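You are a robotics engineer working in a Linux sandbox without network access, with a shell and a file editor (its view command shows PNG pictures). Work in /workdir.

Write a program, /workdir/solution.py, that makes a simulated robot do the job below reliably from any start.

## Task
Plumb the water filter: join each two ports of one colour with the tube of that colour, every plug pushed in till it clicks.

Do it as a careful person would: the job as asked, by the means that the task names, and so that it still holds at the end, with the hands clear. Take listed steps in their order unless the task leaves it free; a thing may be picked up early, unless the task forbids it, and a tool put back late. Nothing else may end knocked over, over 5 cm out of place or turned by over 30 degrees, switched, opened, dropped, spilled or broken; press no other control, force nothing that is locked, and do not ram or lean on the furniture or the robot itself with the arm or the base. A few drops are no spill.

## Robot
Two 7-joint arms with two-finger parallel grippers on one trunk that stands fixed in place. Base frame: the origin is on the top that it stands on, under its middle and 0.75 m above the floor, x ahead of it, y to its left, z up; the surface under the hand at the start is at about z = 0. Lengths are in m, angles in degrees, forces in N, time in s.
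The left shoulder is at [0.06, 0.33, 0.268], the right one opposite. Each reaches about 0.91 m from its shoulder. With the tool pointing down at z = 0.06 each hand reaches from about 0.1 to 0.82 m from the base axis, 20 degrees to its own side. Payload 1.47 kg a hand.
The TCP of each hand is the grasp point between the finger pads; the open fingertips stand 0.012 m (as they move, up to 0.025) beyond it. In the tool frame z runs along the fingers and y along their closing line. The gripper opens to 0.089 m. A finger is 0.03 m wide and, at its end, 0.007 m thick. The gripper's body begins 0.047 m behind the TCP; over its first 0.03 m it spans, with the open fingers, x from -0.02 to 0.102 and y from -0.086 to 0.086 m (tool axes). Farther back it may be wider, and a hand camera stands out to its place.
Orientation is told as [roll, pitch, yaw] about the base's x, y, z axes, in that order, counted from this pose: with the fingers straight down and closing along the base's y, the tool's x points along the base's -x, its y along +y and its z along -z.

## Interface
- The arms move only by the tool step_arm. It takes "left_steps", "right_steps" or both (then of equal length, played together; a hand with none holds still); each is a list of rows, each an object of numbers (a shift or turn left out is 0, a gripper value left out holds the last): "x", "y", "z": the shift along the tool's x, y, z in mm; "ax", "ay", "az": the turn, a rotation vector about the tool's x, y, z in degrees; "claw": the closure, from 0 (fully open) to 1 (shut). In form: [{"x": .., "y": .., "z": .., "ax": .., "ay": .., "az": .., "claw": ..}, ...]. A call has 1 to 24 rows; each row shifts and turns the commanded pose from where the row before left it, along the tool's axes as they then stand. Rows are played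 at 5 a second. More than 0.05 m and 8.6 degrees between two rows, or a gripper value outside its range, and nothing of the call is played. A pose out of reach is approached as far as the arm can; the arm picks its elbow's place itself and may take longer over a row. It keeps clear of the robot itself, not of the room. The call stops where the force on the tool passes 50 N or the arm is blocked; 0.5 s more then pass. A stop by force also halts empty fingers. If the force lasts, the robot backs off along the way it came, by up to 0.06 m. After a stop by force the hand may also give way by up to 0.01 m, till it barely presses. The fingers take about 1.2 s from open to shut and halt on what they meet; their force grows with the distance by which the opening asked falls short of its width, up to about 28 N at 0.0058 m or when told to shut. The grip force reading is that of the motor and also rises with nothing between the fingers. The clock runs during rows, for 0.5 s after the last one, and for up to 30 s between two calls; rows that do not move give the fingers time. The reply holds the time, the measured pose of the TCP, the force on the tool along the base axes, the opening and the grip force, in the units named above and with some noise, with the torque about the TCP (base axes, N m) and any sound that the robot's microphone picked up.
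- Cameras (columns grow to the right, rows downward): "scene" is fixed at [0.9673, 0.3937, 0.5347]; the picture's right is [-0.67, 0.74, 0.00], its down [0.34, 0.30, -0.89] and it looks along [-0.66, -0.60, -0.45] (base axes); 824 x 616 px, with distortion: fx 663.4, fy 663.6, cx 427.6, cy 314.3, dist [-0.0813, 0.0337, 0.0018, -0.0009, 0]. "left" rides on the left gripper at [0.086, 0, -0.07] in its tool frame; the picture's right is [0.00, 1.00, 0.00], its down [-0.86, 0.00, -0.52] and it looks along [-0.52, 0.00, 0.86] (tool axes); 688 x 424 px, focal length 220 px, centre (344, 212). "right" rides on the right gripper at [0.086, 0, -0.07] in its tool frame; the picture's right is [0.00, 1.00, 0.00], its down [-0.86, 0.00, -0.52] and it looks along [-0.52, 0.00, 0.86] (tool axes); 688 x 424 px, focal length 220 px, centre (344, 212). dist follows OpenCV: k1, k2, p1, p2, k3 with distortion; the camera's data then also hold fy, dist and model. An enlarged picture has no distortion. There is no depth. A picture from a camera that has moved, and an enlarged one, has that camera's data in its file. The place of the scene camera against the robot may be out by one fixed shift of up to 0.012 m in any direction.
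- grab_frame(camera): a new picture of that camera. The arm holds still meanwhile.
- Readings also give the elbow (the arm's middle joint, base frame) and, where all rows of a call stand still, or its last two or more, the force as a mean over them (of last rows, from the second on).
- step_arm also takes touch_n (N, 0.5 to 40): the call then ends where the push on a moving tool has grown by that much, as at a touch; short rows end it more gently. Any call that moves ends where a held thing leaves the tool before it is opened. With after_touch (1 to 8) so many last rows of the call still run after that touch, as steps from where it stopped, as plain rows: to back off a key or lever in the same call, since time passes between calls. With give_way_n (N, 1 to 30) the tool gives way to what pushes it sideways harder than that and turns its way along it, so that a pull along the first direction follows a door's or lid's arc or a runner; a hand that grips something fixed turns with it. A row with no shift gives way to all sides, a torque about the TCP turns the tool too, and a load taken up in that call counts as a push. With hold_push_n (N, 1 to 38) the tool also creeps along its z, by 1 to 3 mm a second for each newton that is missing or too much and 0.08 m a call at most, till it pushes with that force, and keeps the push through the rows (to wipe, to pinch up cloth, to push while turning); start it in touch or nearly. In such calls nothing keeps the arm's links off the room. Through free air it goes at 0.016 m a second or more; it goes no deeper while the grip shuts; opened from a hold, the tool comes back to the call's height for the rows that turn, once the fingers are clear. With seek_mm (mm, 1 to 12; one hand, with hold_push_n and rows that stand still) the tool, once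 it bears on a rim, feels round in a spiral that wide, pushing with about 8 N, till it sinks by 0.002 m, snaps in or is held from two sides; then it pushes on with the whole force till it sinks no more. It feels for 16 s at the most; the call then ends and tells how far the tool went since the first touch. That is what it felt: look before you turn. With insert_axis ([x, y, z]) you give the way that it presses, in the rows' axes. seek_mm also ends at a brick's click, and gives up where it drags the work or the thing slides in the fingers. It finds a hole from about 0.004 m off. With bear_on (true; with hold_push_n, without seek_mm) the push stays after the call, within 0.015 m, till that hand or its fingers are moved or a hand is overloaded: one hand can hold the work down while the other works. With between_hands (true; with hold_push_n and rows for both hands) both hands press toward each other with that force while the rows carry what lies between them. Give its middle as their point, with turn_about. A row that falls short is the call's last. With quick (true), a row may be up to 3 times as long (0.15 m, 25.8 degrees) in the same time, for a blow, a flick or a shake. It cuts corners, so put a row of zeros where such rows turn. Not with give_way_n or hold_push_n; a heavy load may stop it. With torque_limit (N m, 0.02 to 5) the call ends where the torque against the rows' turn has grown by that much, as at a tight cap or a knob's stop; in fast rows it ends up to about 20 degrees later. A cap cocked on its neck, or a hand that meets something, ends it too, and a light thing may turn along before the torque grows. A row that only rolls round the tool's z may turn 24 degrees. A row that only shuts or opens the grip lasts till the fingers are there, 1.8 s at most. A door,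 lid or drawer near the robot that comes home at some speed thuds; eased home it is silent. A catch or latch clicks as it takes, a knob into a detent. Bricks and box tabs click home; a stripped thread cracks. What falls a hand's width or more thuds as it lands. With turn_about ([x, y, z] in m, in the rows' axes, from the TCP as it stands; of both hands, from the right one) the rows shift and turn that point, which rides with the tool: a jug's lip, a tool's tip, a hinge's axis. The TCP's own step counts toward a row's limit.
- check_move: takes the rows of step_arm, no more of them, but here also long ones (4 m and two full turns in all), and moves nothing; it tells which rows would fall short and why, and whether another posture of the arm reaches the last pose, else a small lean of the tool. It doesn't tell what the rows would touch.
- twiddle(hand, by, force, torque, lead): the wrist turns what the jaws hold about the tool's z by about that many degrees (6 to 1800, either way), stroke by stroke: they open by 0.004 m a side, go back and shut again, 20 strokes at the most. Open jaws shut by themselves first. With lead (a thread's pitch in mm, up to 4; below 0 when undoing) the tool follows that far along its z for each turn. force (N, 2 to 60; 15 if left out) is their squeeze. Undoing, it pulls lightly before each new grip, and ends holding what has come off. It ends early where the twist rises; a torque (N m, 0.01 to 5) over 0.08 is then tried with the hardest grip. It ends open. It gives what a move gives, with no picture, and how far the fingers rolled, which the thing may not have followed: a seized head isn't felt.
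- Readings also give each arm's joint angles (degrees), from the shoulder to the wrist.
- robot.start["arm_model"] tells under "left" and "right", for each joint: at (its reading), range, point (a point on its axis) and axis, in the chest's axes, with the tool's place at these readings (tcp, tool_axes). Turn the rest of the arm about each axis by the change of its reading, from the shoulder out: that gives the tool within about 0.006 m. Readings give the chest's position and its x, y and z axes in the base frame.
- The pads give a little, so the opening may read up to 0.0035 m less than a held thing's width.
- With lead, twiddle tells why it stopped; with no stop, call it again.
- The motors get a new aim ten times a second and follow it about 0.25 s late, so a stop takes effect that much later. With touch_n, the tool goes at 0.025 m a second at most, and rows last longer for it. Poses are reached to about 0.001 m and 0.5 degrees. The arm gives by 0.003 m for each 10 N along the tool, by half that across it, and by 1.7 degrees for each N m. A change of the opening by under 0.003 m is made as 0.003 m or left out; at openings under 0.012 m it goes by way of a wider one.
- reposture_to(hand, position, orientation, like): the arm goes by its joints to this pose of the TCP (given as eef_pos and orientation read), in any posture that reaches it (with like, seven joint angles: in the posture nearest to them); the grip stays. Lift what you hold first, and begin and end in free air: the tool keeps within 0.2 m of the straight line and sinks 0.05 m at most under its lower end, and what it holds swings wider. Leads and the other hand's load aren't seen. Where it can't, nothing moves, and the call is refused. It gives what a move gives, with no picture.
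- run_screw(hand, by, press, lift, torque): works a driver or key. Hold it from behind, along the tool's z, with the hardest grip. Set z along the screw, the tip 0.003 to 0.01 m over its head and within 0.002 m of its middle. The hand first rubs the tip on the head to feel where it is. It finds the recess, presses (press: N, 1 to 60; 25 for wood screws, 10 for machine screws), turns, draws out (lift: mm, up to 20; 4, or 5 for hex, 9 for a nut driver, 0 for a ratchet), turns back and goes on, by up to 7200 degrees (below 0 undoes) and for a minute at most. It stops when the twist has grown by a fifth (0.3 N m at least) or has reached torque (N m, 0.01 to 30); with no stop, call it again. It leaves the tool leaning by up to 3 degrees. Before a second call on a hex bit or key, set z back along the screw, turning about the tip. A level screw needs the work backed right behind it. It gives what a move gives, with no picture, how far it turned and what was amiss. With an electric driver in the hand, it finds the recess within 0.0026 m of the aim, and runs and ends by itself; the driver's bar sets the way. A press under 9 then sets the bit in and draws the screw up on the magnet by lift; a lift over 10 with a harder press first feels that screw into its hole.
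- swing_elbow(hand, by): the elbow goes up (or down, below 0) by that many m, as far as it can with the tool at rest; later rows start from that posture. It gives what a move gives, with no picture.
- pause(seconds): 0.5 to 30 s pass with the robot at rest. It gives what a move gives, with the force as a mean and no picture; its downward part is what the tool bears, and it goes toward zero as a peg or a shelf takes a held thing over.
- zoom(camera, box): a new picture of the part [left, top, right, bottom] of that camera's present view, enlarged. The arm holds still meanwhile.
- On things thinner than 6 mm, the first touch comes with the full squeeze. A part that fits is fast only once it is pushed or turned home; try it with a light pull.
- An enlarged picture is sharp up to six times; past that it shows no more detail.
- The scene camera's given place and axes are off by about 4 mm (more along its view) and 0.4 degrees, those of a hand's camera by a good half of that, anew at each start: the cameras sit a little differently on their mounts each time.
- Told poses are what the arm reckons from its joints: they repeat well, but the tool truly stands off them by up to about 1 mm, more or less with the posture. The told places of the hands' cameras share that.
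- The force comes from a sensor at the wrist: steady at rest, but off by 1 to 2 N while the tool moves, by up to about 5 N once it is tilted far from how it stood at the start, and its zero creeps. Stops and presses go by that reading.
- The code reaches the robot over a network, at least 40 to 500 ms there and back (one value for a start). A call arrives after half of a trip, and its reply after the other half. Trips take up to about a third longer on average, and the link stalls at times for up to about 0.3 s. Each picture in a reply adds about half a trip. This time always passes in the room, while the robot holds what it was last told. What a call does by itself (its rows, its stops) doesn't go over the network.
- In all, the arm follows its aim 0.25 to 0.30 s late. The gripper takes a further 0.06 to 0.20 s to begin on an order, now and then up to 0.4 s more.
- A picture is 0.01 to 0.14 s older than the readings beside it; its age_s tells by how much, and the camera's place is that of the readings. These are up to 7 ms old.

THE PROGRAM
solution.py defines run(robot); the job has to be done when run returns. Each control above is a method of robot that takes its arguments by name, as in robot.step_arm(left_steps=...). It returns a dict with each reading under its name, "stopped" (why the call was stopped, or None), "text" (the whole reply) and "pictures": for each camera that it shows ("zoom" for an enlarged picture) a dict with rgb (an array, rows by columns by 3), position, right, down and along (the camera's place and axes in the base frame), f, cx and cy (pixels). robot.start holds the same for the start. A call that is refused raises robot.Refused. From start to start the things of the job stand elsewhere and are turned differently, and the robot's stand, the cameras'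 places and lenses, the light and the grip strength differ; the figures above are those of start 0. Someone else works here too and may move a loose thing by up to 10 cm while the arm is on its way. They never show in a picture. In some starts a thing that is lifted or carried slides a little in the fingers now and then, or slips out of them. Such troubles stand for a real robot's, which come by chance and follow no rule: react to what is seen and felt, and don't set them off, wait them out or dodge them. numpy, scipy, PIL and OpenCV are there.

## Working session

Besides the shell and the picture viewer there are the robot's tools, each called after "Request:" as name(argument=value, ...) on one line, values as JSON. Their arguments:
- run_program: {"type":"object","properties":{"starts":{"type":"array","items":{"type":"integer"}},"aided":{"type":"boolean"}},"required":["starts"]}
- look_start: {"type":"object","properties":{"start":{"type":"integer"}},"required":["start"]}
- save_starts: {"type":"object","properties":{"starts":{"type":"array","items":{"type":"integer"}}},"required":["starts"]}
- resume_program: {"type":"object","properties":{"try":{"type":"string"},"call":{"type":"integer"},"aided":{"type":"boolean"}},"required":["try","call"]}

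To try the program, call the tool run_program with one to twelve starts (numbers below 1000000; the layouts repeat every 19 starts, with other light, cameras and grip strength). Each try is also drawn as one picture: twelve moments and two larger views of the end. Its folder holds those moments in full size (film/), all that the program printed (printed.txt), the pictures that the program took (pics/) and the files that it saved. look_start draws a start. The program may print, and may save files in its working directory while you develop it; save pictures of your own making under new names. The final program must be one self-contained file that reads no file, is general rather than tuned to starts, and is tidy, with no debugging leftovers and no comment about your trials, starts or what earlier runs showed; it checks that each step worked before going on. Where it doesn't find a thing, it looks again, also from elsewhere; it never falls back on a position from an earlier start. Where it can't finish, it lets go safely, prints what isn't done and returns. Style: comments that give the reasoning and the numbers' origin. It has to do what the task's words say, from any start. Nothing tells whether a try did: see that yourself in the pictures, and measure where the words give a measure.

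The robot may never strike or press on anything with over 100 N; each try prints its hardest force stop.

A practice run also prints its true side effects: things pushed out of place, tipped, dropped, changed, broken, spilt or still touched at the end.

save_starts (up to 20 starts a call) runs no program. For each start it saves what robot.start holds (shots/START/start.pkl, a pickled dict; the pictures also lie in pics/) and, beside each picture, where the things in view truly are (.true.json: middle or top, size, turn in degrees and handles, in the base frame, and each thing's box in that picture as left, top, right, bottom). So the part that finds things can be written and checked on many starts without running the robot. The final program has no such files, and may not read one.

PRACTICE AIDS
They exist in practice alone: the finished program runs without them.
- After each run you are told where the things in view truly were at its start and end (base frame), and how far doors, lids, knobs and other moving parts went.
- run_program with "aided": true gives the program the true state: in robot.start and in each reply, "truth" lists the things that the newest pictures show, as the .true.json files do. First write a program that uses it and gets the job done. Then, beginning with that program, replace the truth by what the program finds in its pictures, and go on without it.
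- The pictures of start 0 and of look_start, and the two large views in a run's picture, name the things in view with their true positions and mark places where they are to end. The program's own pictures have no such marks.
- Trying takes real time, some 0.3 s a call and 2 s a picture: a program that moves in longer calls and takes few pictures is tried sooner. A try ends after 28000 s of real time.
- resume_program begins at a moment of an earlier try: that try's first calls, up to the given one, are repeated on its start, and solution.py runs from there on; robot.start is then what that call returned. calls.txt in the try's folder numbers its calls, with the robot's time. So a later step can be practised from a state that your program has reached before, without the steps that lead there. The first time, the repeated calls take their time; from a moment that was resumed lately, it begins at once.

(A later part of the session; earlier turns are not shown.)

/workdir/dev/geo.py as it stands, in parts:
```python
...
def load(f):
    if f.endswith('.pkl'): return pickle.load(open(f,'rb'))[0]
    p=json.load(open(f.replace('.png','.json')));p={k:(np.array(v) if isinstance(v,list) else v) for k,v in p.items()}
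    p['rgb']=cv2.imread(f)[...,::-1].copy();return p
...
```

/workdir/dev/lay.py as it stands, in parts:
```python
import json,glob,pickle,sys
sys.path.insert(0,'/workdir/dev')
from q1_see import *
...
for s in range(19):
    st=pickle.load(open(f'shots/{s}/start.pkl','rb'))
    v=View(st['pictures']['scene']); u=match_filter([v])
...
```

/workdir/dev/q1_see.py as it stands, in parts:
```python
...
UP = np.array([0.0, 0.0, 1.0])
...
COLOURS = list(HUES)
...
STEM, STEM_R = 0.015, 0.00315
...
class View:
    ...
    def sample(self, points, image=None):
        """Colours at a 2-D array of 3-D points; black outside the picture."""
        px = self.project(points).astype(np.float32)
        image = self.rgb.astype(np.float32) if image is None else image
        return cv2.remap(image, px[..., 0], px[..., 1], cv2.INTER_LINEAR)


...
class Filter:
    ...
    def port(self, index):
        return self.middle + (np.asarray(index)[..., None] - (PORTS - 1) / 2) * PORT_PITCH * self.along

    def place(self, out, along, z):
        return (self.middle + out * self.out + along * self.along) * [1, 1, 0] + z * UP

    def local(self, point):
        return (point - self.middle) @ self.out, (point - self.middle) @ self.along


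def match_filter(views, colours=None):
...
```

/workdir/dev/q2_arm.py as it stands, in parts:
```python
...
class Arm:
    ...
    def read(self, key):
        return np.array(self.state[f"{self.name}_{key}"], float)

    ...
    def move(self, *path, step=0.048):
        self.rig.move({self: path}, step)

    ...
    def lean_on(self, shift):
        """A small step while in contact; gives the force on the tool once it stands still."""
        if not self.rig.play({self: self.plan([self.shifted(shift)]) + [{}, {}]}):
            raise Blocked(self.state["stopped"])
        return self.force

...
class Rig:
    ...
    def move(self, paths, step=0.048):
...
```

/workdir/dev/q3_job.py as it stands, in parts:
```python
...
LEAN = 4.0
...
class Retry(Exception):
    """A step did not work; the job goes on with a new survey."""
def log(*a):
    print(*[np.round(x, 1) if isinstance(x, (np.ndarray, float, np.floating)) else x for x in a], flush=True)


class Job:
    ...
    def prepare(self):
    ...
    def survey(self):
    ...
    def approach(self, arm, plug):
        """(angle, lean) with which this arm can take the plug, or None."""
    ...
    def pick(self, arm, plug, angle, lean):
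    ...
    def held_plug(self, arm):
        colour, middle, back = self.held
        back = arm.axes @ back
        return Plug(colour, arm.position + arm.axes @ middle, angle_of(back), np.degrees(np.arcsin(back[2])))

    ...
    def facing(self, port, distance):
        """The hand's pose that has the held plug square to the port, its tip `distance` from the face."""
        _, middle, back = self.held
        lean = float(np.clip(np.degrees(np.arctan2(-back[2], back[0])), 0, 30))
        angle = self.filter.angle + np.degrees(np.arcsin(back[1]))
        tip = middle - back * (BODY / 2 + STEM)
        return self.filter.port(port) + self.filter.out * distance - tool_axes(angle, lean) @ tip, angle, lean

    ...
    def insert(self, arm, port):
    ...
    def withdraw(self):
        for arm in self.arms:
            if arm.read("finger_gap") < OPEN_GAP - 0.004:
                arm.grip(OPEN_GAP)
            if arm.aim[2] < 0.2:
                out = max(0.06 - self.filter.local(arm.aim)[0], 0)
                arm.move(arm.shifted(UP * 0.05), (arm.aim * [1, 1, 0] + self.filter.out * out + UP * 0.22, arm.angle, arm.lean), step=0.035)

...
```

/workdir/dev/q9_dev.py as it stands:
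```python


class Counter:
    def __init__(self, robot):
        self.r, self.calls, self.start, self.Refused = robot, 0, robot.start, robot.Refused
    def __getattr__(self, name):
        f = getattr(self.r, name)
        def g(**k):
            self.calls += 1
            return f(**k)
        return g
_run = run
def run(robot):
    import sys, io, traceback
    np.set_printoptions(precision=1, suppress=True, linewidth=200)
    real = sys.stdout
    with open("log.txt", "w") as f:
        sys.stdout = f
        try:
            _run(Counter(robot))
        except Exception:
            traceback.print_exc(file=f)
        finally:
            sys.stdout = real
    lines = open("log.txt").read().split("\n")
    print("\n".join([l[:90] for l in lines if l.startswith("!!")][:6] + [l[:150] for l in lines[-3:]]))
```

View /tmp/lay1.png

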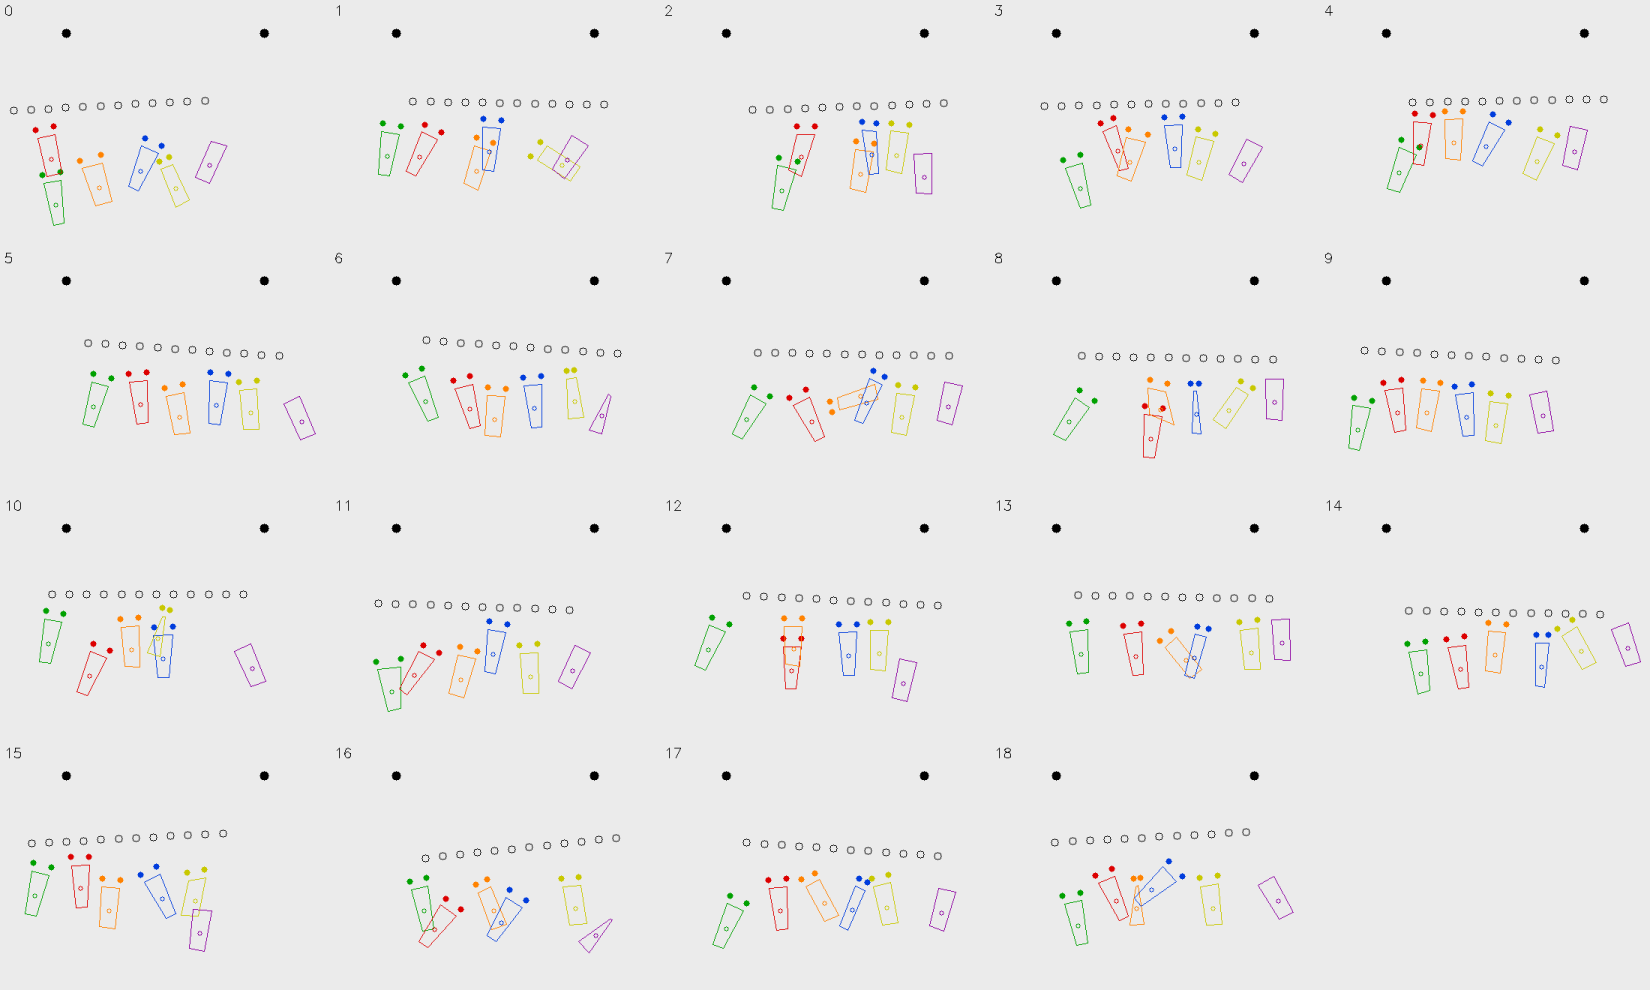

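```bash
cd /workdir; grep -n "seek\|bear_on\|give_way\|hold_push" dev/*.py | cut -c1-220; for r in 003 004 005 006 007; do echo "== $r"; cut -c1-230 runs/${r}_start5/printed.txt | tail -22; done
```

```text
dev/d2.py:48:    r=o.play([{}]*8,hold_push_n=30,bear_on=True);print(o.position*1000,o.read('ft_force'),state['clock'],[l for l in r['text'].split('\n') if not l.startswith(('left_','right_','chest'))])
dev/e3.py:32:    b.call('step_arm',right_steps=[{}]*3,hold_push_n=20,seek_mm=5,insert_axis=[float(v) for v in ax]);print(b.last['text'])
== 003
left_finger_force: 0.0
left_joint angles: [68.3, -34.9, -27.3, 117.1, -15.2, 94.5, -135.9]
left_elbow: [0.0351, 0.4592, 0.535]
right_eef_pos: [0.381, -0.0889, 0.3845]
right_orientation: [-0.2, 0.3, -179.9]
right_ft_force: [-0.3, -0.2, 0.1]
right_torque: [0.03, -0.05, 0.01]
right_finger_gap: 0.0889
right_finger_force: 0.1
right_joint angles: [19.7, -14.7, 14.4, 106.1, 3.6, 87.9, 33.4]
right_elbow: [0.032, -0.3261, 0.5641]
right joints allow a turn about the tool's z of: [150.0, -210.0]
chest position: [-0.0001, -0.0, 0.2681]
chest axes: [[1.0, 0.0, 0.0], [0.0, 1.0, 0.0], [0.0, 0.0, 1.0]] dict_keys(['stopped', 'text', 'clock', 'left_eef_pos', 'left_orientation', 'left_ft_force', 'left_torque', 'left_finger_gap', 'left_finger_force', 'left_joint angles'
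8.7 left [0.3503, 0.4, 0.3499] [0.0, 0.0, 0.0] F [0.2, 0.2, 0.1] gap 0.0889 0.0 [56.7, -54.9, -39.7, 125.2, -32.1, 100.6, -155.3] None []
12.4 left [0.3501, 0.4005, 0.3499] [0.1, -0.1, 90.0] F [-0.1, 0.3, 0.4] gap 0.0889 0.0 [31.0, -42.0, -28.9, 127.0, -19.0, 91.3, -81.7] None []
15.4 left [0.3499, 0.4001, 0.3498] [-0.2, 0.0, 179.9] F [0.0, 0.0, 0.0] gap 0.0889 0.1 [7.5, -36.3, -14.3, 127.8, -8.6, 87.7, -3.9] None []
17.2 right [0.4199, -0.0902, 0.1508] [0.0, -0.3, -179.9] F [0.0, 0.1, 0.4] gap 0.0889 0.1 [18.5, -1.1, 15.1, 131.7, 0.5, 49.6, 33.1] None []
1.3555936813354492 taken
18.7 right [0.3692, -0.1197, 0.059] [-0.1, 0.3, -179.9] F [0.2, 0.2, 0.5] gap 0.0889 0.1 [18.7, 0.6, 15.5, 148.8, -0.4, 30.3, 34.5] None []
20.5 right [0.3712, -0.1197, 0.0601] [-0.2, 0.0, 180.0] F [0.3, 0.0, -0.1] gap 0.0073 1.6 [18.6, 0.8, 15.4, 148.2, -0.1, 31.0, 34.1] None []
[{'name': 'green tube', 'centre': [0.482, -0.238, 0.004], 'corners': [[0.548, -0.237, 0.003], [0.414, -0.188, 0.007], [0.398, -0.245, 0.007], [0.538, -0.273, 0.003]], 'top_z': 0.007}, {'name': 'green plug', 'centre': [0.371, -0.23
== 004
3.0 right [0.3814, -0.0891, 0.3844] [-0.2, -0.2, -89.9] F [-0.2, -0.1, 0.2] gap 0.0889 0.0 [30.2, -13.7, 5.6, 105.5, 1.3, 88.4, -54.4] None []
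6.1 right [0.3816, -0.0893, 0.3844] [-0.1, 0.2, 179.9] F [0.1, -0.2, 0.4] gap 0.0889 0.1 [19.8, -14.6, 14.3, 106.0, 3.5, 87.9, 33.6] None []
8.5 left [0.35, 0.3994, 0.3502] [0.0, 0.0, 0.0] F [0.1, 0.2, 0.2] gap 0.0889 0.1 [56.8, -55.0, -39.6, 125.2, -32.1, 100.7, -155.2] None []
12.3 left [0.3505, 0.4005, 0.3502] [0.1, 0.0, 90.1] F [0.0, -0.1, -0.1] gap 0.0889 0.0 [31.2, -42.0, -29.1, 126.9, -19.0, 91.3, -81.6] None []
15.3 left [0.3494, 0.3992, 0.3504] [-0.2, 0.1, -180.0] F [0.1, 0.3, 0.1] gap 0.0889 0.1 [7.3, -36.6, -14.1, 127.9, -8.5, 87.7, -3.7] None []
17.1 right [0.38, -0.0896, 0.1512] [0.0, 0.1, 179.9] F [0.3, 0.0, 0.2] gap 0.0889 0.1 [19.9, -7.6, 16.8, 138.5, 2.9, 48.7, 34.7] None []
18.8 right [0.3796, -0.0899, 0.0592] [-0.1, 0.0, -179.9] F [-0.2, 0.3, 0.3] gap 0.0177 0.1 [19.5, 5.0, 17.1, 143.2, -2.6, 32.0, 38.7] None []
21.8 left [0.38, 0.2999, 0.3005] [0.0, -0.2, -89.6] F [-0.2, 0.3, 0.4] gap 0.0889 0.0 [-10.3, -31.9, 12.1, 133.5, 6.7, 77.8, 89.0] None []
24.8 left [0.3803, 0.2996, 0.2997] [0.1, -0.1, 179.7] F [0.4, 0.0, 0.4] gap 0.0889 0.1 [8.8, -30.8, -2.7, 133.5, -1.3, 77.4, 6.4] None []
27.8 left [0.3798, 0.2997, 0.3] [0.0, 0.1, 90.0] F [-0.2, 0.3, 0.0] gap 0.0889 0.1 [29.0, -33.0, -18.3, 133.4, -10.0, 78.4, -74.4] None []
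29.4 left [0.3805, 0.201, 0.1604] [0.3, 34.9, 90.2] F [0.2, 0.2, 0.0] gap 0.0889 0.0 [46.4, -27.0, -42.1, 155.1, 24.8, 44.0, -100.7] None []
30.5 right [0.3802, -0.0898, 0.1203] [-0.2, 0.1, -179.9] F [0.4, 0.2, 0.0] gap 0.0177 0.0 [19.3, -4.0, 17.5, 140.7, 1.9, 43.0, 35.3] None []
== 005
left_elbow: [0.048, 0.3179, 0.565]
right_eef_pos: [0.3227, -0.0885, 0.0631]
right_orientation: [0.3, -9.4, 174.6]
right_ft_force: [6.0, -1.5, -0.7]
right_mean force: [7.92, -0.73, -0.51]
right_torque: [-0.15, -0.15, 0.06]
right_finger_gap: 0.0133
right_finger_force: 27.3
right_joint angles: [21.7, 1.1, 18.0, 145.6, 9.4, 40.6, 37.5]
right_elbow: [0.1059, -0.294, 0.5601]
right joints allow a turn about the tool's z of: [130.0, -210.0]
the right tool went since the first touch: [-0.0005, 0.0041, 0.006]
chest position: [-0.0001, -0.0, 0.2681]
chest axes: [[1.0, 0.0, 0.0], [0.0, 1.0, 0.0], [0.0, 0.0, 1.0]]
    {'name': 'green tube', 'centre': [0.424, -0.134, 0.02], 'corners': [[0.486, -0.133, 0.007], [0.471, -0.096, 0.026], [0.334, -0.089, 0.041], [0.374, -0.224, 0.007]], 'top_z': 0.041}
    {'name': 'green plug', 'centre': [0.353, -0.242, 0.007], 'size': [0.015, 0.013, 0.043], 'yaw': 131.0, 'tilt': 90, 'foot_top_z': [-0.001, 0.016]}
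    {'name': 'green plug', 'centre': [0.307, -0.087, 0.038], 'size': [0.015, 0.013, 0.043], 'yaw': 89.0, 'tilt': 84, 'foot_top_z': [0.027, 0.049]}
58.7 right [0.3228, -0.0884, 0.0631] [0.2, -9.4, 174.6] F [0.1, 0.7, 0.0] gap 0.0247 0.1 [21.7, 1.1, 18.1, 145.6, 9.4, 40.6, 37.5] None []
60.1 right [0.3496, -0.0913, 0.1216] [0.1, -10.4, 174.7] F [0.2, 0.2, -0.3] gap 0.0247 0.0 [19.8, -3.2, 16.2, 138.1, 9.5, 53.3, 34.9] None []
    {'name': 'green tube', 'centre': [0.425, -0.134, 0.006], 'corners': [[0.488, -0.135, 0.008], [0.472, -0.094, 0.008], [0.334, -0.091, 0.007], [0.373, -0.22, 0.007]], 'top_z': 0.009}
    {'name': 'green plug', 'centre': [0.351, -0.238, 0.007], 'size': [0.015, 0.013, 0.043], 'yaw': 129.0, 'tilt': 90, 'foot_top_z': [0.0, 0.013]}
    {'name': 'green plug', 'centre': [0.307, -0.09, 0.007], 'size': [0.015, 0.013, 0.043], 'yaw': 87.0, 'tilt': 90, 'foot_top_z': [0.0, 0.013]}
== 006
[] [11.49, -2.41, -2.55] [-0.06, -0.22, 0.04]
45.9 right [0.3226, -0.0961, 0.0612] [-0.5, -8.7, 174.4] F [15.0, -3.7, -3.0] gap 0.0135 28.1 [21.4, 0.0, 17.5, 147.5, 10.3, 38.9, 36.2] None []
[] [14.89, -3.61, -3.02] [-0.04, -0.32, 0.06]
47.1 right [0.3223, -0.0961, 0.0621] [-0.5, -8.4, 174.4] F [18.1, -4.4, -2.7] gap 0.0135 28.9 [21.4, -0.4, 17.6, 147.8, 10.3, 38.7, 36.3] None []
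[] [17.83, -4.41, -2.73] [-0.11, -0.39, 0.09]
48.3 right [0.3217, -0.096, 0.0629] [-0.5, -8.3, 174.4] F [20.4, -7.0, -2.0] gap 0.0133 28.4 [21.5, -0.7, 17.6, 147.9, 10.2, 38.8, 36.5] None []
[] [20.18, -6.35, -2.13] [-0.18, -0.43, 0.18]
    {'name': 'green plug', 'centre': [0.355, -0.245, 0.007], 'size': [0.015, 0.013, 0.043], 'yaw': 129.0, 'tilt': 90, 'foot_top_z': [-0.001, 0.016]}
    {'name': 'green plug', 'centre': [0.307, -0.095, 0.039], 'size': [0.015, 0.013, 0.043], 'yaw': 87.0, 'tilt': 86, 'foot_top_z': [0.028, 0.049]}
49.6 right [0.3213, -0.0963, 0.0638] [-0.6, -8.0, 174.3] F [23.1, -6.5, -2.4] gap 0.0133 27.9 [21.6, -1.1, 17.7, 148.2, 10.3, 38.6, 36.6] None []
[] [23.01, -6.56, -2.49] [-0.16, -0.57, 0.15]
50.8 right [0.3209, -0.096, 0.0642] [-0.5, -7.9, 174.4] F [24.7, -8.5, -1.2] gap 0.0133 27.5 [21.6, -1.2, 17.7, 148.2, 10.2, 38.6, 36.8] None []
[] [24.87, -8.43, -1.34] [-0.2, -0.6, 0.21]
52.0 right [0.3199, -0.096, 0.065] [-0.7, -7.8, 174.3] F [26.8, -7.7, 0.2] gap 0.0133 28.0 [21.7, -1.6, 17.8, 148.6, 10.4, 38.5, 36.8] None []
[] [26.69, -7.74, 0.12] [-0.23, -0.61, 0.18]
    {'name': 'green plug', 'centre': [0.355, -0.245, 0.008], 'size': [0.015, 0.013, 0.043], 'yaw': 131.0, 'tilt': 90, 'foot_top_z': [-0.002, 0.017]}
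    {'name': 'green plug', 'centre': [0.307, -0.094, 0.04], 'size': [0.015, 0.013, 0.043], 'yaw': 89.0, 'tilt': 83, 'foot_top_z': [0.028, 0.052]}
53.8 right [0.3199, -0.0961, 0.0648] [-0.7, -7.8, 174.2] F [0.3, 0.1, 0.2] gap 0.0247 0.0 [21.6, -1.6, 17.9, 148.6, 10.5, 38.4, 36.8] None []
55.2 right [0.3371, -0.0966, 0.1189] [0.5, -12.2, 175.4] F [0.0, -0.3, 0.3] gap 0.0247 0.0 [19.9, -4.0, 16.1, 139.4, 10.6, 54.6, 33.6] None []
    {'name': 'green tube', 'centre': [0.425, -0.139, 0.006], 'corners': [[0.489, -0.136, 0.008], [0.47, -0.097, 0.008], [0.333, -0.106, 0.007], [0.374, -0.223, 0.007]], 'top_z': 0.009}
    {'name': 'green plug', 'centre': [0.353, -0.24, 0.007], 'size': [0.015, 0.013, 0.043], 'yaw': 128.0, 'tilt': 90, 'foot_top_z': [0.0, 0.013]}
    {'name': 'green plug', 'centre': [0.305, -0.107, 0.007], 'size': [0.015, 0.013, 0.043], 'yaw': 93.0, 'tilt': 90, 'foot_top_z': [0.0, 0.013]}
== 007
40.0 [] [21.75, -8.28, -1.23] [-0.24, -0.39, 0.15]
62.7 right [0.2971, -0.0969, 0.0669] [-0.4, -8.5, 174.4] F [22.2, -9.0, -1.5] gap 0.0135 27.7 [22.8, -4.8, 19.0, 151.4, 12.7, 39.4, 37.0] None []
42.0 [] [22.04, -9.03, -1.44] [-0.26, -0.38, 0.16]
63.9 right [0.2934, -0.0967, 0.0667] [-0.2, -8.9, 174.4] F [18.3, -10.8, 0.5] gap 0.0133 28.1 [23.0, -5.0, 19.2, 151.6, 13.1, 39.7, 37.1] None []
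44.0 [] [17.95, -10.04, 0.36] [-0.2, -0.28, 0.13]
    {'name': 'green plug', 'centre': [0.352, -0.245, 0.007], 'size': [0.015, 0.013, 0.043], 'yaw': 137.0, 'tilt': 90, 'foot_top_z': [-0.001, 0.016]}
    {'name': 'green plug', 'centre': [0.281, -0.096, 0.042], 'size': [0.015, 0.013, 0.043], 'yaw': 86.0, 'tilt': 89, 'foot_top_z': [0.033, 0.052]}
65.3 right [0.2935, -0.0966, 0.0665] [-0.1, -9.3, 174.5] F [12.5, -9.1, 3.1] gap 0.0133 27.8 [22.9, -4.7, 19.1, 151.2, 13.1, 40.2, 36.8] None []
[] [12.54, -9.26, 3.05] [-0.18, -0.14, 0.13]
66.5 right [0.2937, -0.0966, 0.0663] [-0.1, -9.6, 174.6] F [6.7, -5.2, 2.7] gap 0.0133 27.8 [22.8, -4.4, 19.0, 151.0, 13.3, 40.5, 36.4] None []
[] [6.71, -5.17, 2.78] [-0.09, -0.05, 0.07]
67.7 right [0.294, -0.0966, 0.0662] [0.0, -10.2, 174.7] F [0.1, -3.9, 6.4] gap 0.0133 27.6 [22.7, -3.9, 18.9, 150.5, 13.3, 41.1, 36.1] None []
[] [0.19, -3.81, 6.32] [-0.1, 0.19, 0.07]
68.9 right [0.2943, -0.0966, 0.0658] [0.1, -10.7, 174.9] F [-5.6, -2.9, 8.2] gap 0.0133 27.6 [22.6, -3.5, 18.8, 150.0, 13.3, 41.6, 35.7] None []
[] [-5.6, -2.87, 8.32] [-0.08, 0.36, 0.07]
70.1 right [0.2951, -0.0963, 0.0647] [0.2, -11.1, 175.1] F [-10.3, -2.3, 9.2] gap 0.0133 27.9 [22.4, -3.0, 18.7, 149.6, 13.2, 41.9, 35.5] None []
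[] [-10.39, -2.21, 9.31] [-0.04, 0.48, 0.06]
71.5 right [0.2951, -0.0964, 0.0647] [0.3, -11.1, 175.0] F [0.3, 0.0, 0.3] gap 0.0252 0.0 [22.5, -3.0, 18.7, 149.7, 13.1, 41.9, 35.6] None []
72.9 right [0.3286, -0.0997, 0.1241] [-0.5, -8.9, 174.7] F [-0.1, -0.2, 0.3] gap 0.0252 0.0 [20.6, -8.9, 16.7, 143.7, 11.3, 51.7, 34.7] None []
    {'name': 'green tube', 'centre': [0.406, -0.13, 0.018], 'corners': [[0.468, -0.119, 0.007], [0.445, -0.086, 0.024], [0.309, -0.098, 0.041], [0.37, -0.224, 0.007]], 'top_z': 0.041}
    {'name': 'green plug', 'centre': [0.351, -0.244, 0.007], 'size': [0.015, 0.013, 0.043], 'yaw': 137.0, 'tilt': 90, 'foot_top_z': [-0.001, 0.016]}
    {'name': 'green plug', 'centre': [0.282, -0.096, 0.042], 'size': [0.015, 0.013, 0.043], 'yaw': 85.0, 'tilt': 92, 'foot_top_z': [0.032, 0.051]}
```

```bash
cd /workdir; python3 - <<'E'
import glob,json
for s in (5,14,2):
    L=[f[:-5]+'.png' for f in sorted(glob.glob(f'runs/013_start{s}/pics/*zoom.json')) if json.load(open(f))['f']>900]
    print(s,len(L),[f.split('/')[-1][:3] for f in L])
print(json.load(open(L[0][:-4]+'.json')))
E
```

```text
5 10 ['056', '067', '116', '145', '189', '199', '237', '274', '310', '319']
14 12 ['055', '099', '146', '199', '208', '261', '270', '279', '329', '351', '465', '486']
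2 14 ['049', '104', '115', '145', '198', '225', '268', '312', '363', '383', '403', '429', '451', '539']
{'position': [0.4388, 0.1146, 0.1263], 'right': [0.0389, -0.9993, -0.0023], 'down': [-0.8165, -0.0331, 0.5763], 'along': [-0.5759, -0.0205, -0.8173], 'f': 1046.7, 'cx': 344.0, 'cy': -14.3, 'age_s': 0.132}
```

```bash
cd /workdir; python3 - <<'E'
import cv2,numpy as np
fs=[f'runs/013_start5/pics/{n}_zoom.png' for n in '056 116 145 189 237 310'.split()]+[f'runs/013_start14/pics/{n}_zoom.png' for n in '055 099 146 261 329 465'.split()]+[f'runs/013_start2/pics/{n}_zoom.png' for n in '049 104 198 268'.split()]
ims=[]
for f in fs:
    im=cv2.imread(f)[:,170:520]
    im=(255*(im/255.)**0.5).astype(np.uint8)
    cv2.putText(im,f[9:22].split('/')[0]+' '+f[-12:-9],(3,15),0,.5,(0,255,255)); ims.append(im)
M=np.vstack([np.hstack(ims[i:i+4]) for i in range(0,16,4)])
cv2.imwrite('/tmp/m101.png',cv2.resize(M,None,fx=.8,fy=.8,interpolation=cv2.INTER_AREA))
E
```

```text
(no output)
```

View /tmp/m101.png

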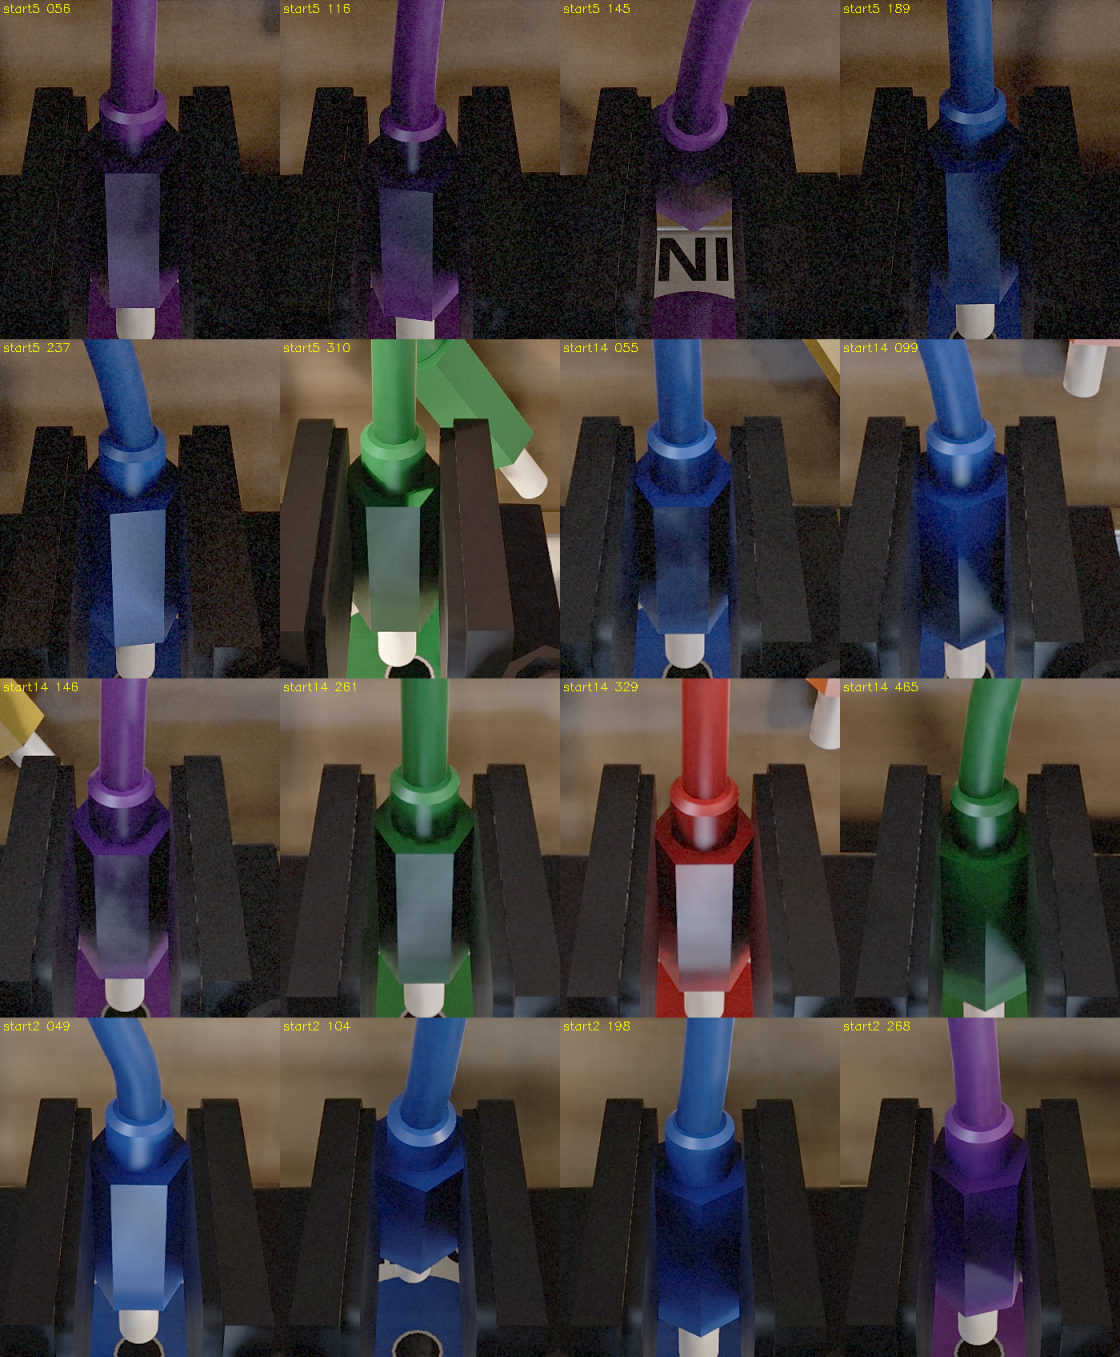

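```bash
cd /workdir; ls runs/013_start14/pics/*.png | sed -n 14,30p; python3 - <<'E'
import cv2,numpy as np,glob
L=sorted(glob.glob('runs/013_start14/pics/*.png'))
i=[k for k,f in enumerate(L) if f.endswith('099_zoom.png')][0]
ims=[(255*(cv2.imread(f)/255.)**0.6).astype(np.uint8) for f in L[i-2:i]]
cv2.imwrite('/tmp/m102.png',np.hstack(ims))
E
```

```text
runs/013_start14/pics/031_zoom.png
runs/013_start14/pics/032_zoom.png
runs/013_start14/pics/036_zoom.png
runs/013_start14/pics/038_zoom.png
runs/013_start14/pics/052_left.png
runs/013_start14/pics/054_left.png
runs/013_start14/pics/055_zoom.png
runs/013_start14/pics/081_zoom.png
runs/013_start14/pics/082_zoom.png
runs/013_start14/pics/085_zoom.png
runs/013_start14/pics/088_zoom.png
runs/013_start14/pics/095_left.png
runs/013_start14/pics/098_left.png
runs/013_start14/pics/099_zoom.png
runs/013_start14/pics/124_zoom.png
runs/013_start14/pics/125_zoom.png
runs/013_start14/pics/128_zoom.png
```

View /tmp/m102.png

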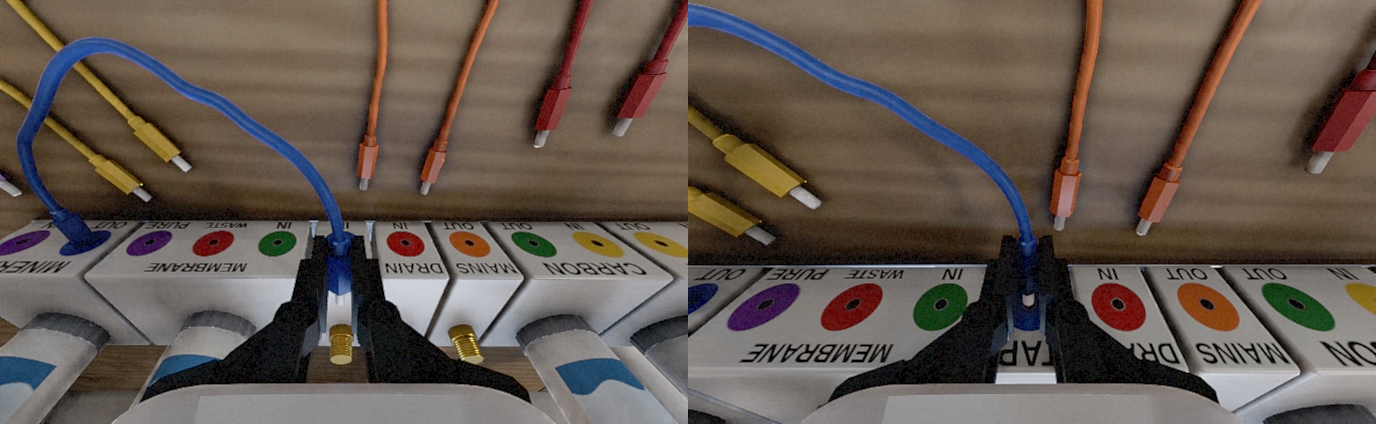

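```bash
cd /workdir; cat > dev/top.py <<'E'
import json,glob,pickle,sys
sys.path.insert(0,'/workdir/dev')
from q1_see import *
ims=[]
for s in map(int,sys.argv[2:]):
    st=pickle.load(open(f'shots/{s}/start.pkl','rb'))
    v=View(st['pictures']['scene']); u=match_filter([v])
    d,a=np.meshgrid(np.arange(-0.1,0.45,0.003),np.arange(-0.75,0.75,0.003),indexing='ij')
    pts=u.middle*[1,1,0]+d[...,None]*u.out+a[...,None]*u.along
    im=v.sample(pts); im=(255*(im/255)**0.6).astype(np.uint8)[...,::-1].copy()
    for k in (0,.1,.2,.3): cv2.line(im,(0,int((k+.1)/.003)),(14,int((k+.1)/.003)),(0,255,255)); cv2.line(im,(243,int((k+.1)/.003)),(257,int((k+.1)/.003)),(0,255,255))
    for k in np.arange(-.7,.71,.1): cv2.line(im,(int((k+.75)/.003),175),(int((k+.75)/.003),183),(0,255,255))
    cv2.putText(im,str(s),(20,15),0,.5,(0,255,255)); ims.append(im)
while len(ims)%3: ims.append(ims[0]*0)
cv2.imwrite(sys.argv[1],np.vstack([np.hstack(ims[i:i+3]) for i in range(0,len(ims),3)]))
E
python3 dev/top.py /tmp/m103.png 0 1 2 3 4 5 6 7 8 9 10 11 12 13 15 16 17 18
```

```text
(no output)
```

View /tmp/m103.png

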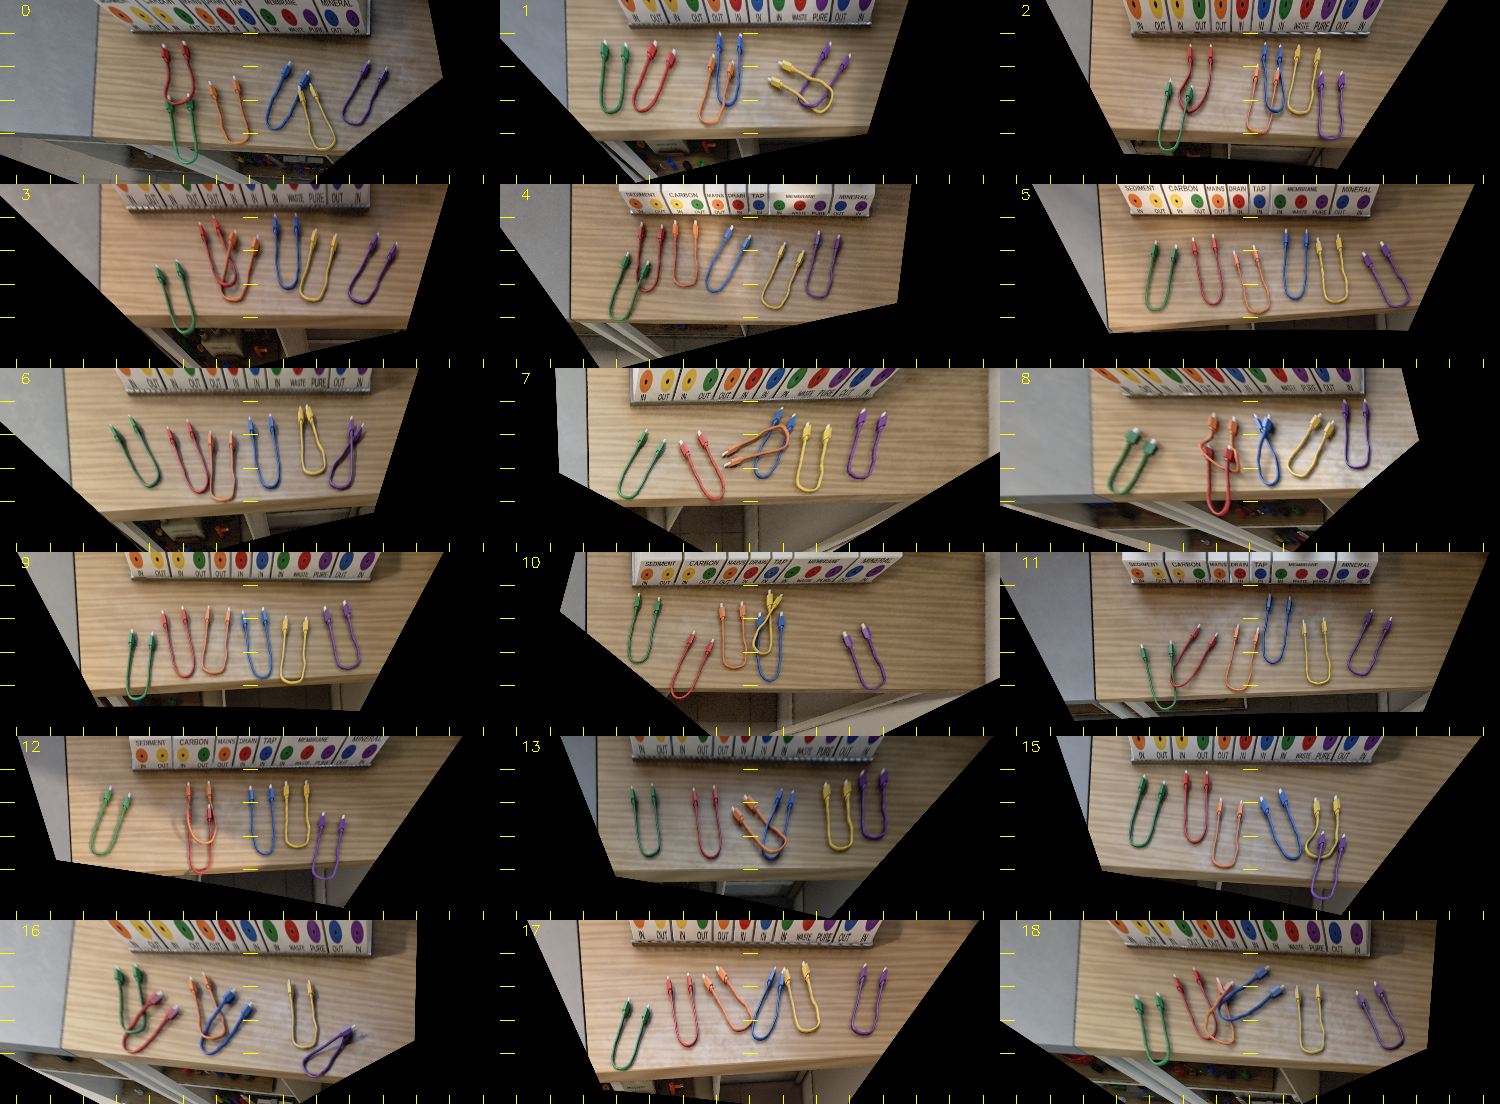

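```bash
cd /workdir; grep -v "filter\|survey" runs/013_start5/log.txt | cut -c1-170 | sed -n 6,42p; echo; grep -v "filter\|survey" runs/013_start2/log.txt | cut -c1-170 | sed -n 6,60p
```

```text
>> p d130 s347 a30 q0.98 port 9 left skew 0.0 lean 4.0 call 28
   close p d129 s347 a30 q0.88 z 6.5 pitch 3.5 seen [71.5 80.6]
   down True [-0.3  0.4  0.3] z 25.6 [-0.4 -0.1  0.5]
   gap 14.8 held [-4.9  0.6 19.2] [-0.2  0.   0.4]
   carried [ 0.1  0.  -0.3] 14.8
   steady z 104.6 force 18.3
   in hand [-5.9  0.5 18.5] tip moved [-1.  -0.4  0.7] match 44 gap 14.8
   push -0.4:-0 2.0:0 2.5:2 2.5:5 2.5:10  side [10.   1.  -6.5] holder 18.5
   in hand [-3.2  1.  17.3] tip moved [ 2.7 -0.7  1.1] match 47 gap 14.8
   push -0.1:1 1.3:2 2.2:4 3.2:6 5.0:5 6.4:8 6.6:10 7.7:12 8.6:15 11.8:14 13.2:14 click side [14.1  1.8 -5.2] holder 18.5
   pull [-3.9 -0.   4.2]
>> p d75 s315 a-35 q0.92 port 11 left skew 0.0 lean 4.0 call 78
   close p d75 s314 a-37 q0.92 z 8.8 pitch 6.5 seen [89.3 89.1]
   down False [ 0.2 -0.2 -0.9] z 26.9 [ 0.1  0.2 -0.1]
   gap 14.8 held [-5.1 -0.  17.8] [ 0.   0.5 -0.2]
   carried [ 0.1  0.  -0.3] 14.8
   steady z 104.9 force 19.6
   tip match 33.1
!! the plug is not seen between the fingers
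>> p d28 s295 a-15 q0.91 port 11 left skew 15.0 lean 4.0 call 103
   close p d28 s294 a-20 q0.80 z 8.6 pitch -31.0 seen [76.4 71.2]
   down True [ 0.1 -0.1  5.4] z 28.9 [0.  0.4 1. ]
   gap 14.3 held [-4.4 -0.3 23.7] [2.2 1.  1.4]
   carried [-0.3  0.2  0.1] 13.3
   steady z 104.9 force 19.4
   tip match 18.1
!! the plug is not seen between the fingers
>> p d29 s299 a-15 q0.92 port 11 left skew 15.0 lean 4.0 call 128
   close p d29 s299 a-17 q0.82 z 7.3 pitch 6.3 seen [81.7 91.2]
   down True [ 0.4 -0.1  6.7] z 33.0 [-0.1  0.1  0.1]
   gap 8.8 held [-6.6 -1.3 27.7] [0.  0.3 5.3]
   STOP stopped in row 3 (left hand): the held thing left the tool; the commanded pose is now the measured one
!! stopped in row 3 (left hand): the held thing left the tool; the commanded pose is now the measured one
>> b d70 s164 a-0 q0.94 port 10 left skew 0.0 lean 4.0 call 142
   close b d69 s164 a-1 q0.93 z 5.7 pitch 2.1 seen [87.  90.6]
   down True [0.1 0.1 1.7] z 26.0 [-0.4  0.5  1. ]
   gap 14.8 held [-5.   0.1 20.5] [ 0.1 -0.4  0.2]

>> b d57 s41 a-3 q0.96 port 6 left skew 0.0 lean 4.0 call 27
   close b d58 s40 a-6 q0.97 z 5.6 pitch -0.7 seen [98.2 87.3]
   down True [-0.3  0.1  2.4] z 26.4 [-0.3  0.2  0.3]
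   gap 14.9 held [-4.5  0.1 21.3] [0.  0.3 0.3]
   carried [ 0.1  0.  -0.5] 14.9
   in hand [-4.3 -0.1 21.5] tip moved [ 0.2  0.1 -0.2] match 94 gap 14.9
   push -0.2:0 1.3:2 3.4:3 4.4:5 7.4:3 8.1:5 8.8:7 9.4:10 9.7:15 10.0:18 10.2:22 10.3:24 11.8:26 13.3:28 18.7:20 click side [19.9  2.8 -6.3] holder 0.0
   pull [-3.3 -2.4  2.8]
>> b d29 s97 a-13 q0.96 port 10 left skew 0.0 lean 4.0 call 65
   close b d29 s97 a-10 q0.86 z 7.4 pitch -21.4 seen [94.2 86.2]
   down True [0.  0.1 5.7] z 28.7 [-0.1  0.5  0.1]
   gap 13.7 held [-3.   0.3 24.5] [-0.6  1.1  2. ]
   carried [ 0.  -0.3 -0.8] 13.7
   steady z 106.0 force 19.9
   in hand [ 4.6 -3.1 29.1] tip moved [ 7.5  3.4 -4.6] match 49 gap 13.7
   push -6.7:2 -6.3:5 -5.4:6 -4.8:8 -4.1:9  side [8.6 1.5 3.9] holder 19.0
   tip match 0.0
!! the plug is not seen between the fingers
   STOP stopped in row 3 (right hand): the held thing left the tool; the commanded pose is now the measured one
>> b d27 s157 a-23 q0.94 port 10 left skew 15.0 lean 4.0 call 101
   close b d28 s156 a-25 q0.86 z 8.9 pitch -21.2 seen [93.1 81. ]
   down True [-0.2 -0.2 11. ] z 35.6 [-0.4  0.4  1.3]
   gap 13.9 held [-1.4 -1.6 29.7] [0.1 0.3 1.7]
   carried [ 0.2 -0.1 -0.4] 13.9
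   steady z 105.9 force 19.0
   in hand [ 6.3 -4.3 34.3] tip moved [ 7.5  4.6 -4.7] match 58 gap 13.9
   push -2.8:2 -1.2:2 1.8:1 3.0:1 5.0:2 7.0:2 7.0:7 7.1:13 6.9:18 7.7:20 9.1:21 12.8:16 12.7:22 14.1:23 14.9:24 16.8:23 18.6:24 19.6:25 21.5:25  side [24.8  5.3 -3.4] hol
   pull [-2.4 -0.2 -0.4]
!! the plug did not click
>> b d29 s147 a-19 q0.96 port 10 left skew 15.0 lean 4.0 call 148
   close b d29 s147 a-18 q0.88 z 8.4 pitch 4.4 seen [97.9 88.4]
   down False [-0.2  0.1 -1.8] z 25.5 [ 0.1  0.1 -0.2]
   gap 13.2 held [-4.4 -1.2 17. ] [-0.1  0.  -0.3]
   carried [ 0.  -0.5 -0.8] 13.2
   steady z 105.8 force 18.6
   tip match 35.4
!! the plug is not seen between the fingers
>> p d160 s261 a1 q0.98 port 11 left skew 0.0 lean 4.0 call 173
   close p d161 s262 a-1 q0.97 z 7.3 pitch 0.9 seen [97.4 87.2]
   down True [ 0.2 -0.2  0.4] z 26.2 [-0.2  0.3  0.2]
   gap 14.9 held [-5.2 -0.2 19.3] [0.  0.2 0.1]
   carried [ 0.1  0.4 -0.5] 14.9
   steady z 105.8 force 19.5
   in hand [-5.  -0.1 19.5] tip moved [ 0.2  0.1 -0.2] match 93 gap 14.9
   push 0.0:0 1.8:1 2.5:3 3.3:5 6.7:3 7.5:6 7.9:8 8.8:11 9.3:14 13.7:10 click side [10.1 -0.7 -4.3] holder 19.8
   pull [-3.5  1.6  1.8]
>> p d122 s201 a56 q0.98 port 9 left skew 0.0 lean 4.0 call 212
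   close p d122 s201 a54 q0.92 z 6.0 pitch -1.3 seen [84.2 84. ]
   down True [0.1 0.  2.3] z 26.6 [0.  0.2 0.4]
   gap 14.4 held [-4.8 -0.2 21.3] [0.  0.4 0.2]
   carried [ 0.2  0.1 -0.7] 14.4
   steady z 105.1 force 20.5
   in hand [-4.6 -0.4 21.4] tip moved [ 0.2  0.4 -0.2] match 93 gap 14.4
   push -0.5:0 1.2:0 3.1:2 3.9:4 4.6:7 7.8:5 7.7:9 7.9:13 8.0:15 8.0:19 8.1:23 9.9:26 11.7:25 14.7:24 15.1:27 15.9:28 20.1:26 20.9:27 22.7:28  side [27.  12.  -8.2] holde
   pull [-2.7  0.8  7. ]
```

```bash
cd /workdir; cat > dev/g3.py <<'E'


HELD_BOX = (263, 222, 425, 322)
def truth(self, colour, tag):
    r = self.robot.grab_frame(camera="scene")
    out = []
    for t in r.get("truth", []):
        if t["name"].startswith(colour):
            d, s = self.filter.local(np.array(t["centre"]))
            if "plug" in t["name"]:
                out.append(f"plug d{d*1000:.0f} s{s*1000:.0f} z{t['centre'][2]*1000:.0f} yaw{t['yaw']} tilt{t['tilt']}")
            else:
                out.append("tube " + str([[int(v * 1000) for v in (*self.filter.local(np.array(c)), c[2])] for c in t["corners"]]))
    log("   TRUE", tag, out)

def push(self, arm, port):
    out = self.filter.out
    arm.move(self.facing(port, 0.002))
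    rest = arm.lean_on(0 * out)
    first = arm.position
    force = np.zeros(3)
    frame = np.array([out, self.filter.along, UP])
    for _ in range(30):
        side = force - out * (force @ out)
        force = arm.lean_on(-out * 0.0015 + np.clip(side / 4000, -0.001, 0.001)) - rest
        depth = -self.filter.local(self.held_plug(arm).tip)[0]
        clicked = "snap" in self.state["text"] or "click" in self.state["text"]
        log("      ", depth * 1000, frame @ force, "pos", frame @ (arm.position - first) * 1000, "aim", frame @ (arm.aim - first) * 1000, "T", arm.read("torque") * 100, "click" * clicked)
        missed = force @ out > 8 and depth < 0.004
        if clicked or missed or force @ out > 30 or depth > STEM + 0.004:
            break
    if missed:
        arm.lean_on(out * 0.003)
        return False
    if not clicked:
        raise Retry("no click")
    return True
Job.push = push
Job.steady = lambda *a: None

def plumb(self):
    self.prepare()
    for name, a, b in (("purple", 9, 11), ("blue", 10, 6), ("green", 3, 7)):
      try:
        colour = COLOURS.index(name)
        sigma = np.sign(b - a)
        plug = min([p for p in self.survey() if p.colour == colour], key=lambda p: sigma * p.middle[1])
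        arm = self.arms[a < 5]
        angle, lean = self.approach(arm, plug)
        self.pick(arm, plug, angle, lean)
        u = self.filter
        sa = u.local(u.port(a))[1]
        for z in (0.125, 0.2, 0.25, 0.3):
            arm.move((arm.aim * [1, 1, 0] + UP * z, arm.angle, arm.lean), step=0.025)
            if name == "purple" or z == 0.3: truth(self, name, f"z{z}")
        arm.move((u.place(0.06, sa + sigma * 0.12, 0.3), u.angle, LEAN), step=0.025)
        truth(self, name, "above"); self.robot.pause(seconds=2); truth(self, name, "above+2s")
        for z in (0.2, 0.15, 0.11):
            arm.move((u.place(0.06, sa + sigma * 0.12, z), u.angle, LEAN), step=0.015)
            truth(self, name, f"down{z}")
        arm.move((u.place(0.06, sa, 0.11), u.angle, LEAN), step=0.015)
        truth(self, name, "swept")
        globals()["CARRY_Z"] = 0.1
        self.insert(arm, a)
        self.withdraw()
        truth(self, name, "inserted")
        plug = max([p for p in self.survey() if p.colour == colour], key=lambda p: p.score)
        arm = self.arms[b < 5]
        angle, lean = self.approach(arm, plug)
        self.pick(arm, plug, angle, lean)
        self.insert(arm, b)
        self.withdraw()
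        truth(self, name, "both")
      except (Retry, Blocked) as t:
        log("!!", t); self.withdraw()
Job.plumb = plumb
E
cd dev; cat q1_see.py q2_arm.py q3_job.py g3.py q9_dev.py > ../solution.py; python3 -m py_compile ../solution.py
```

```text
(no output)
```

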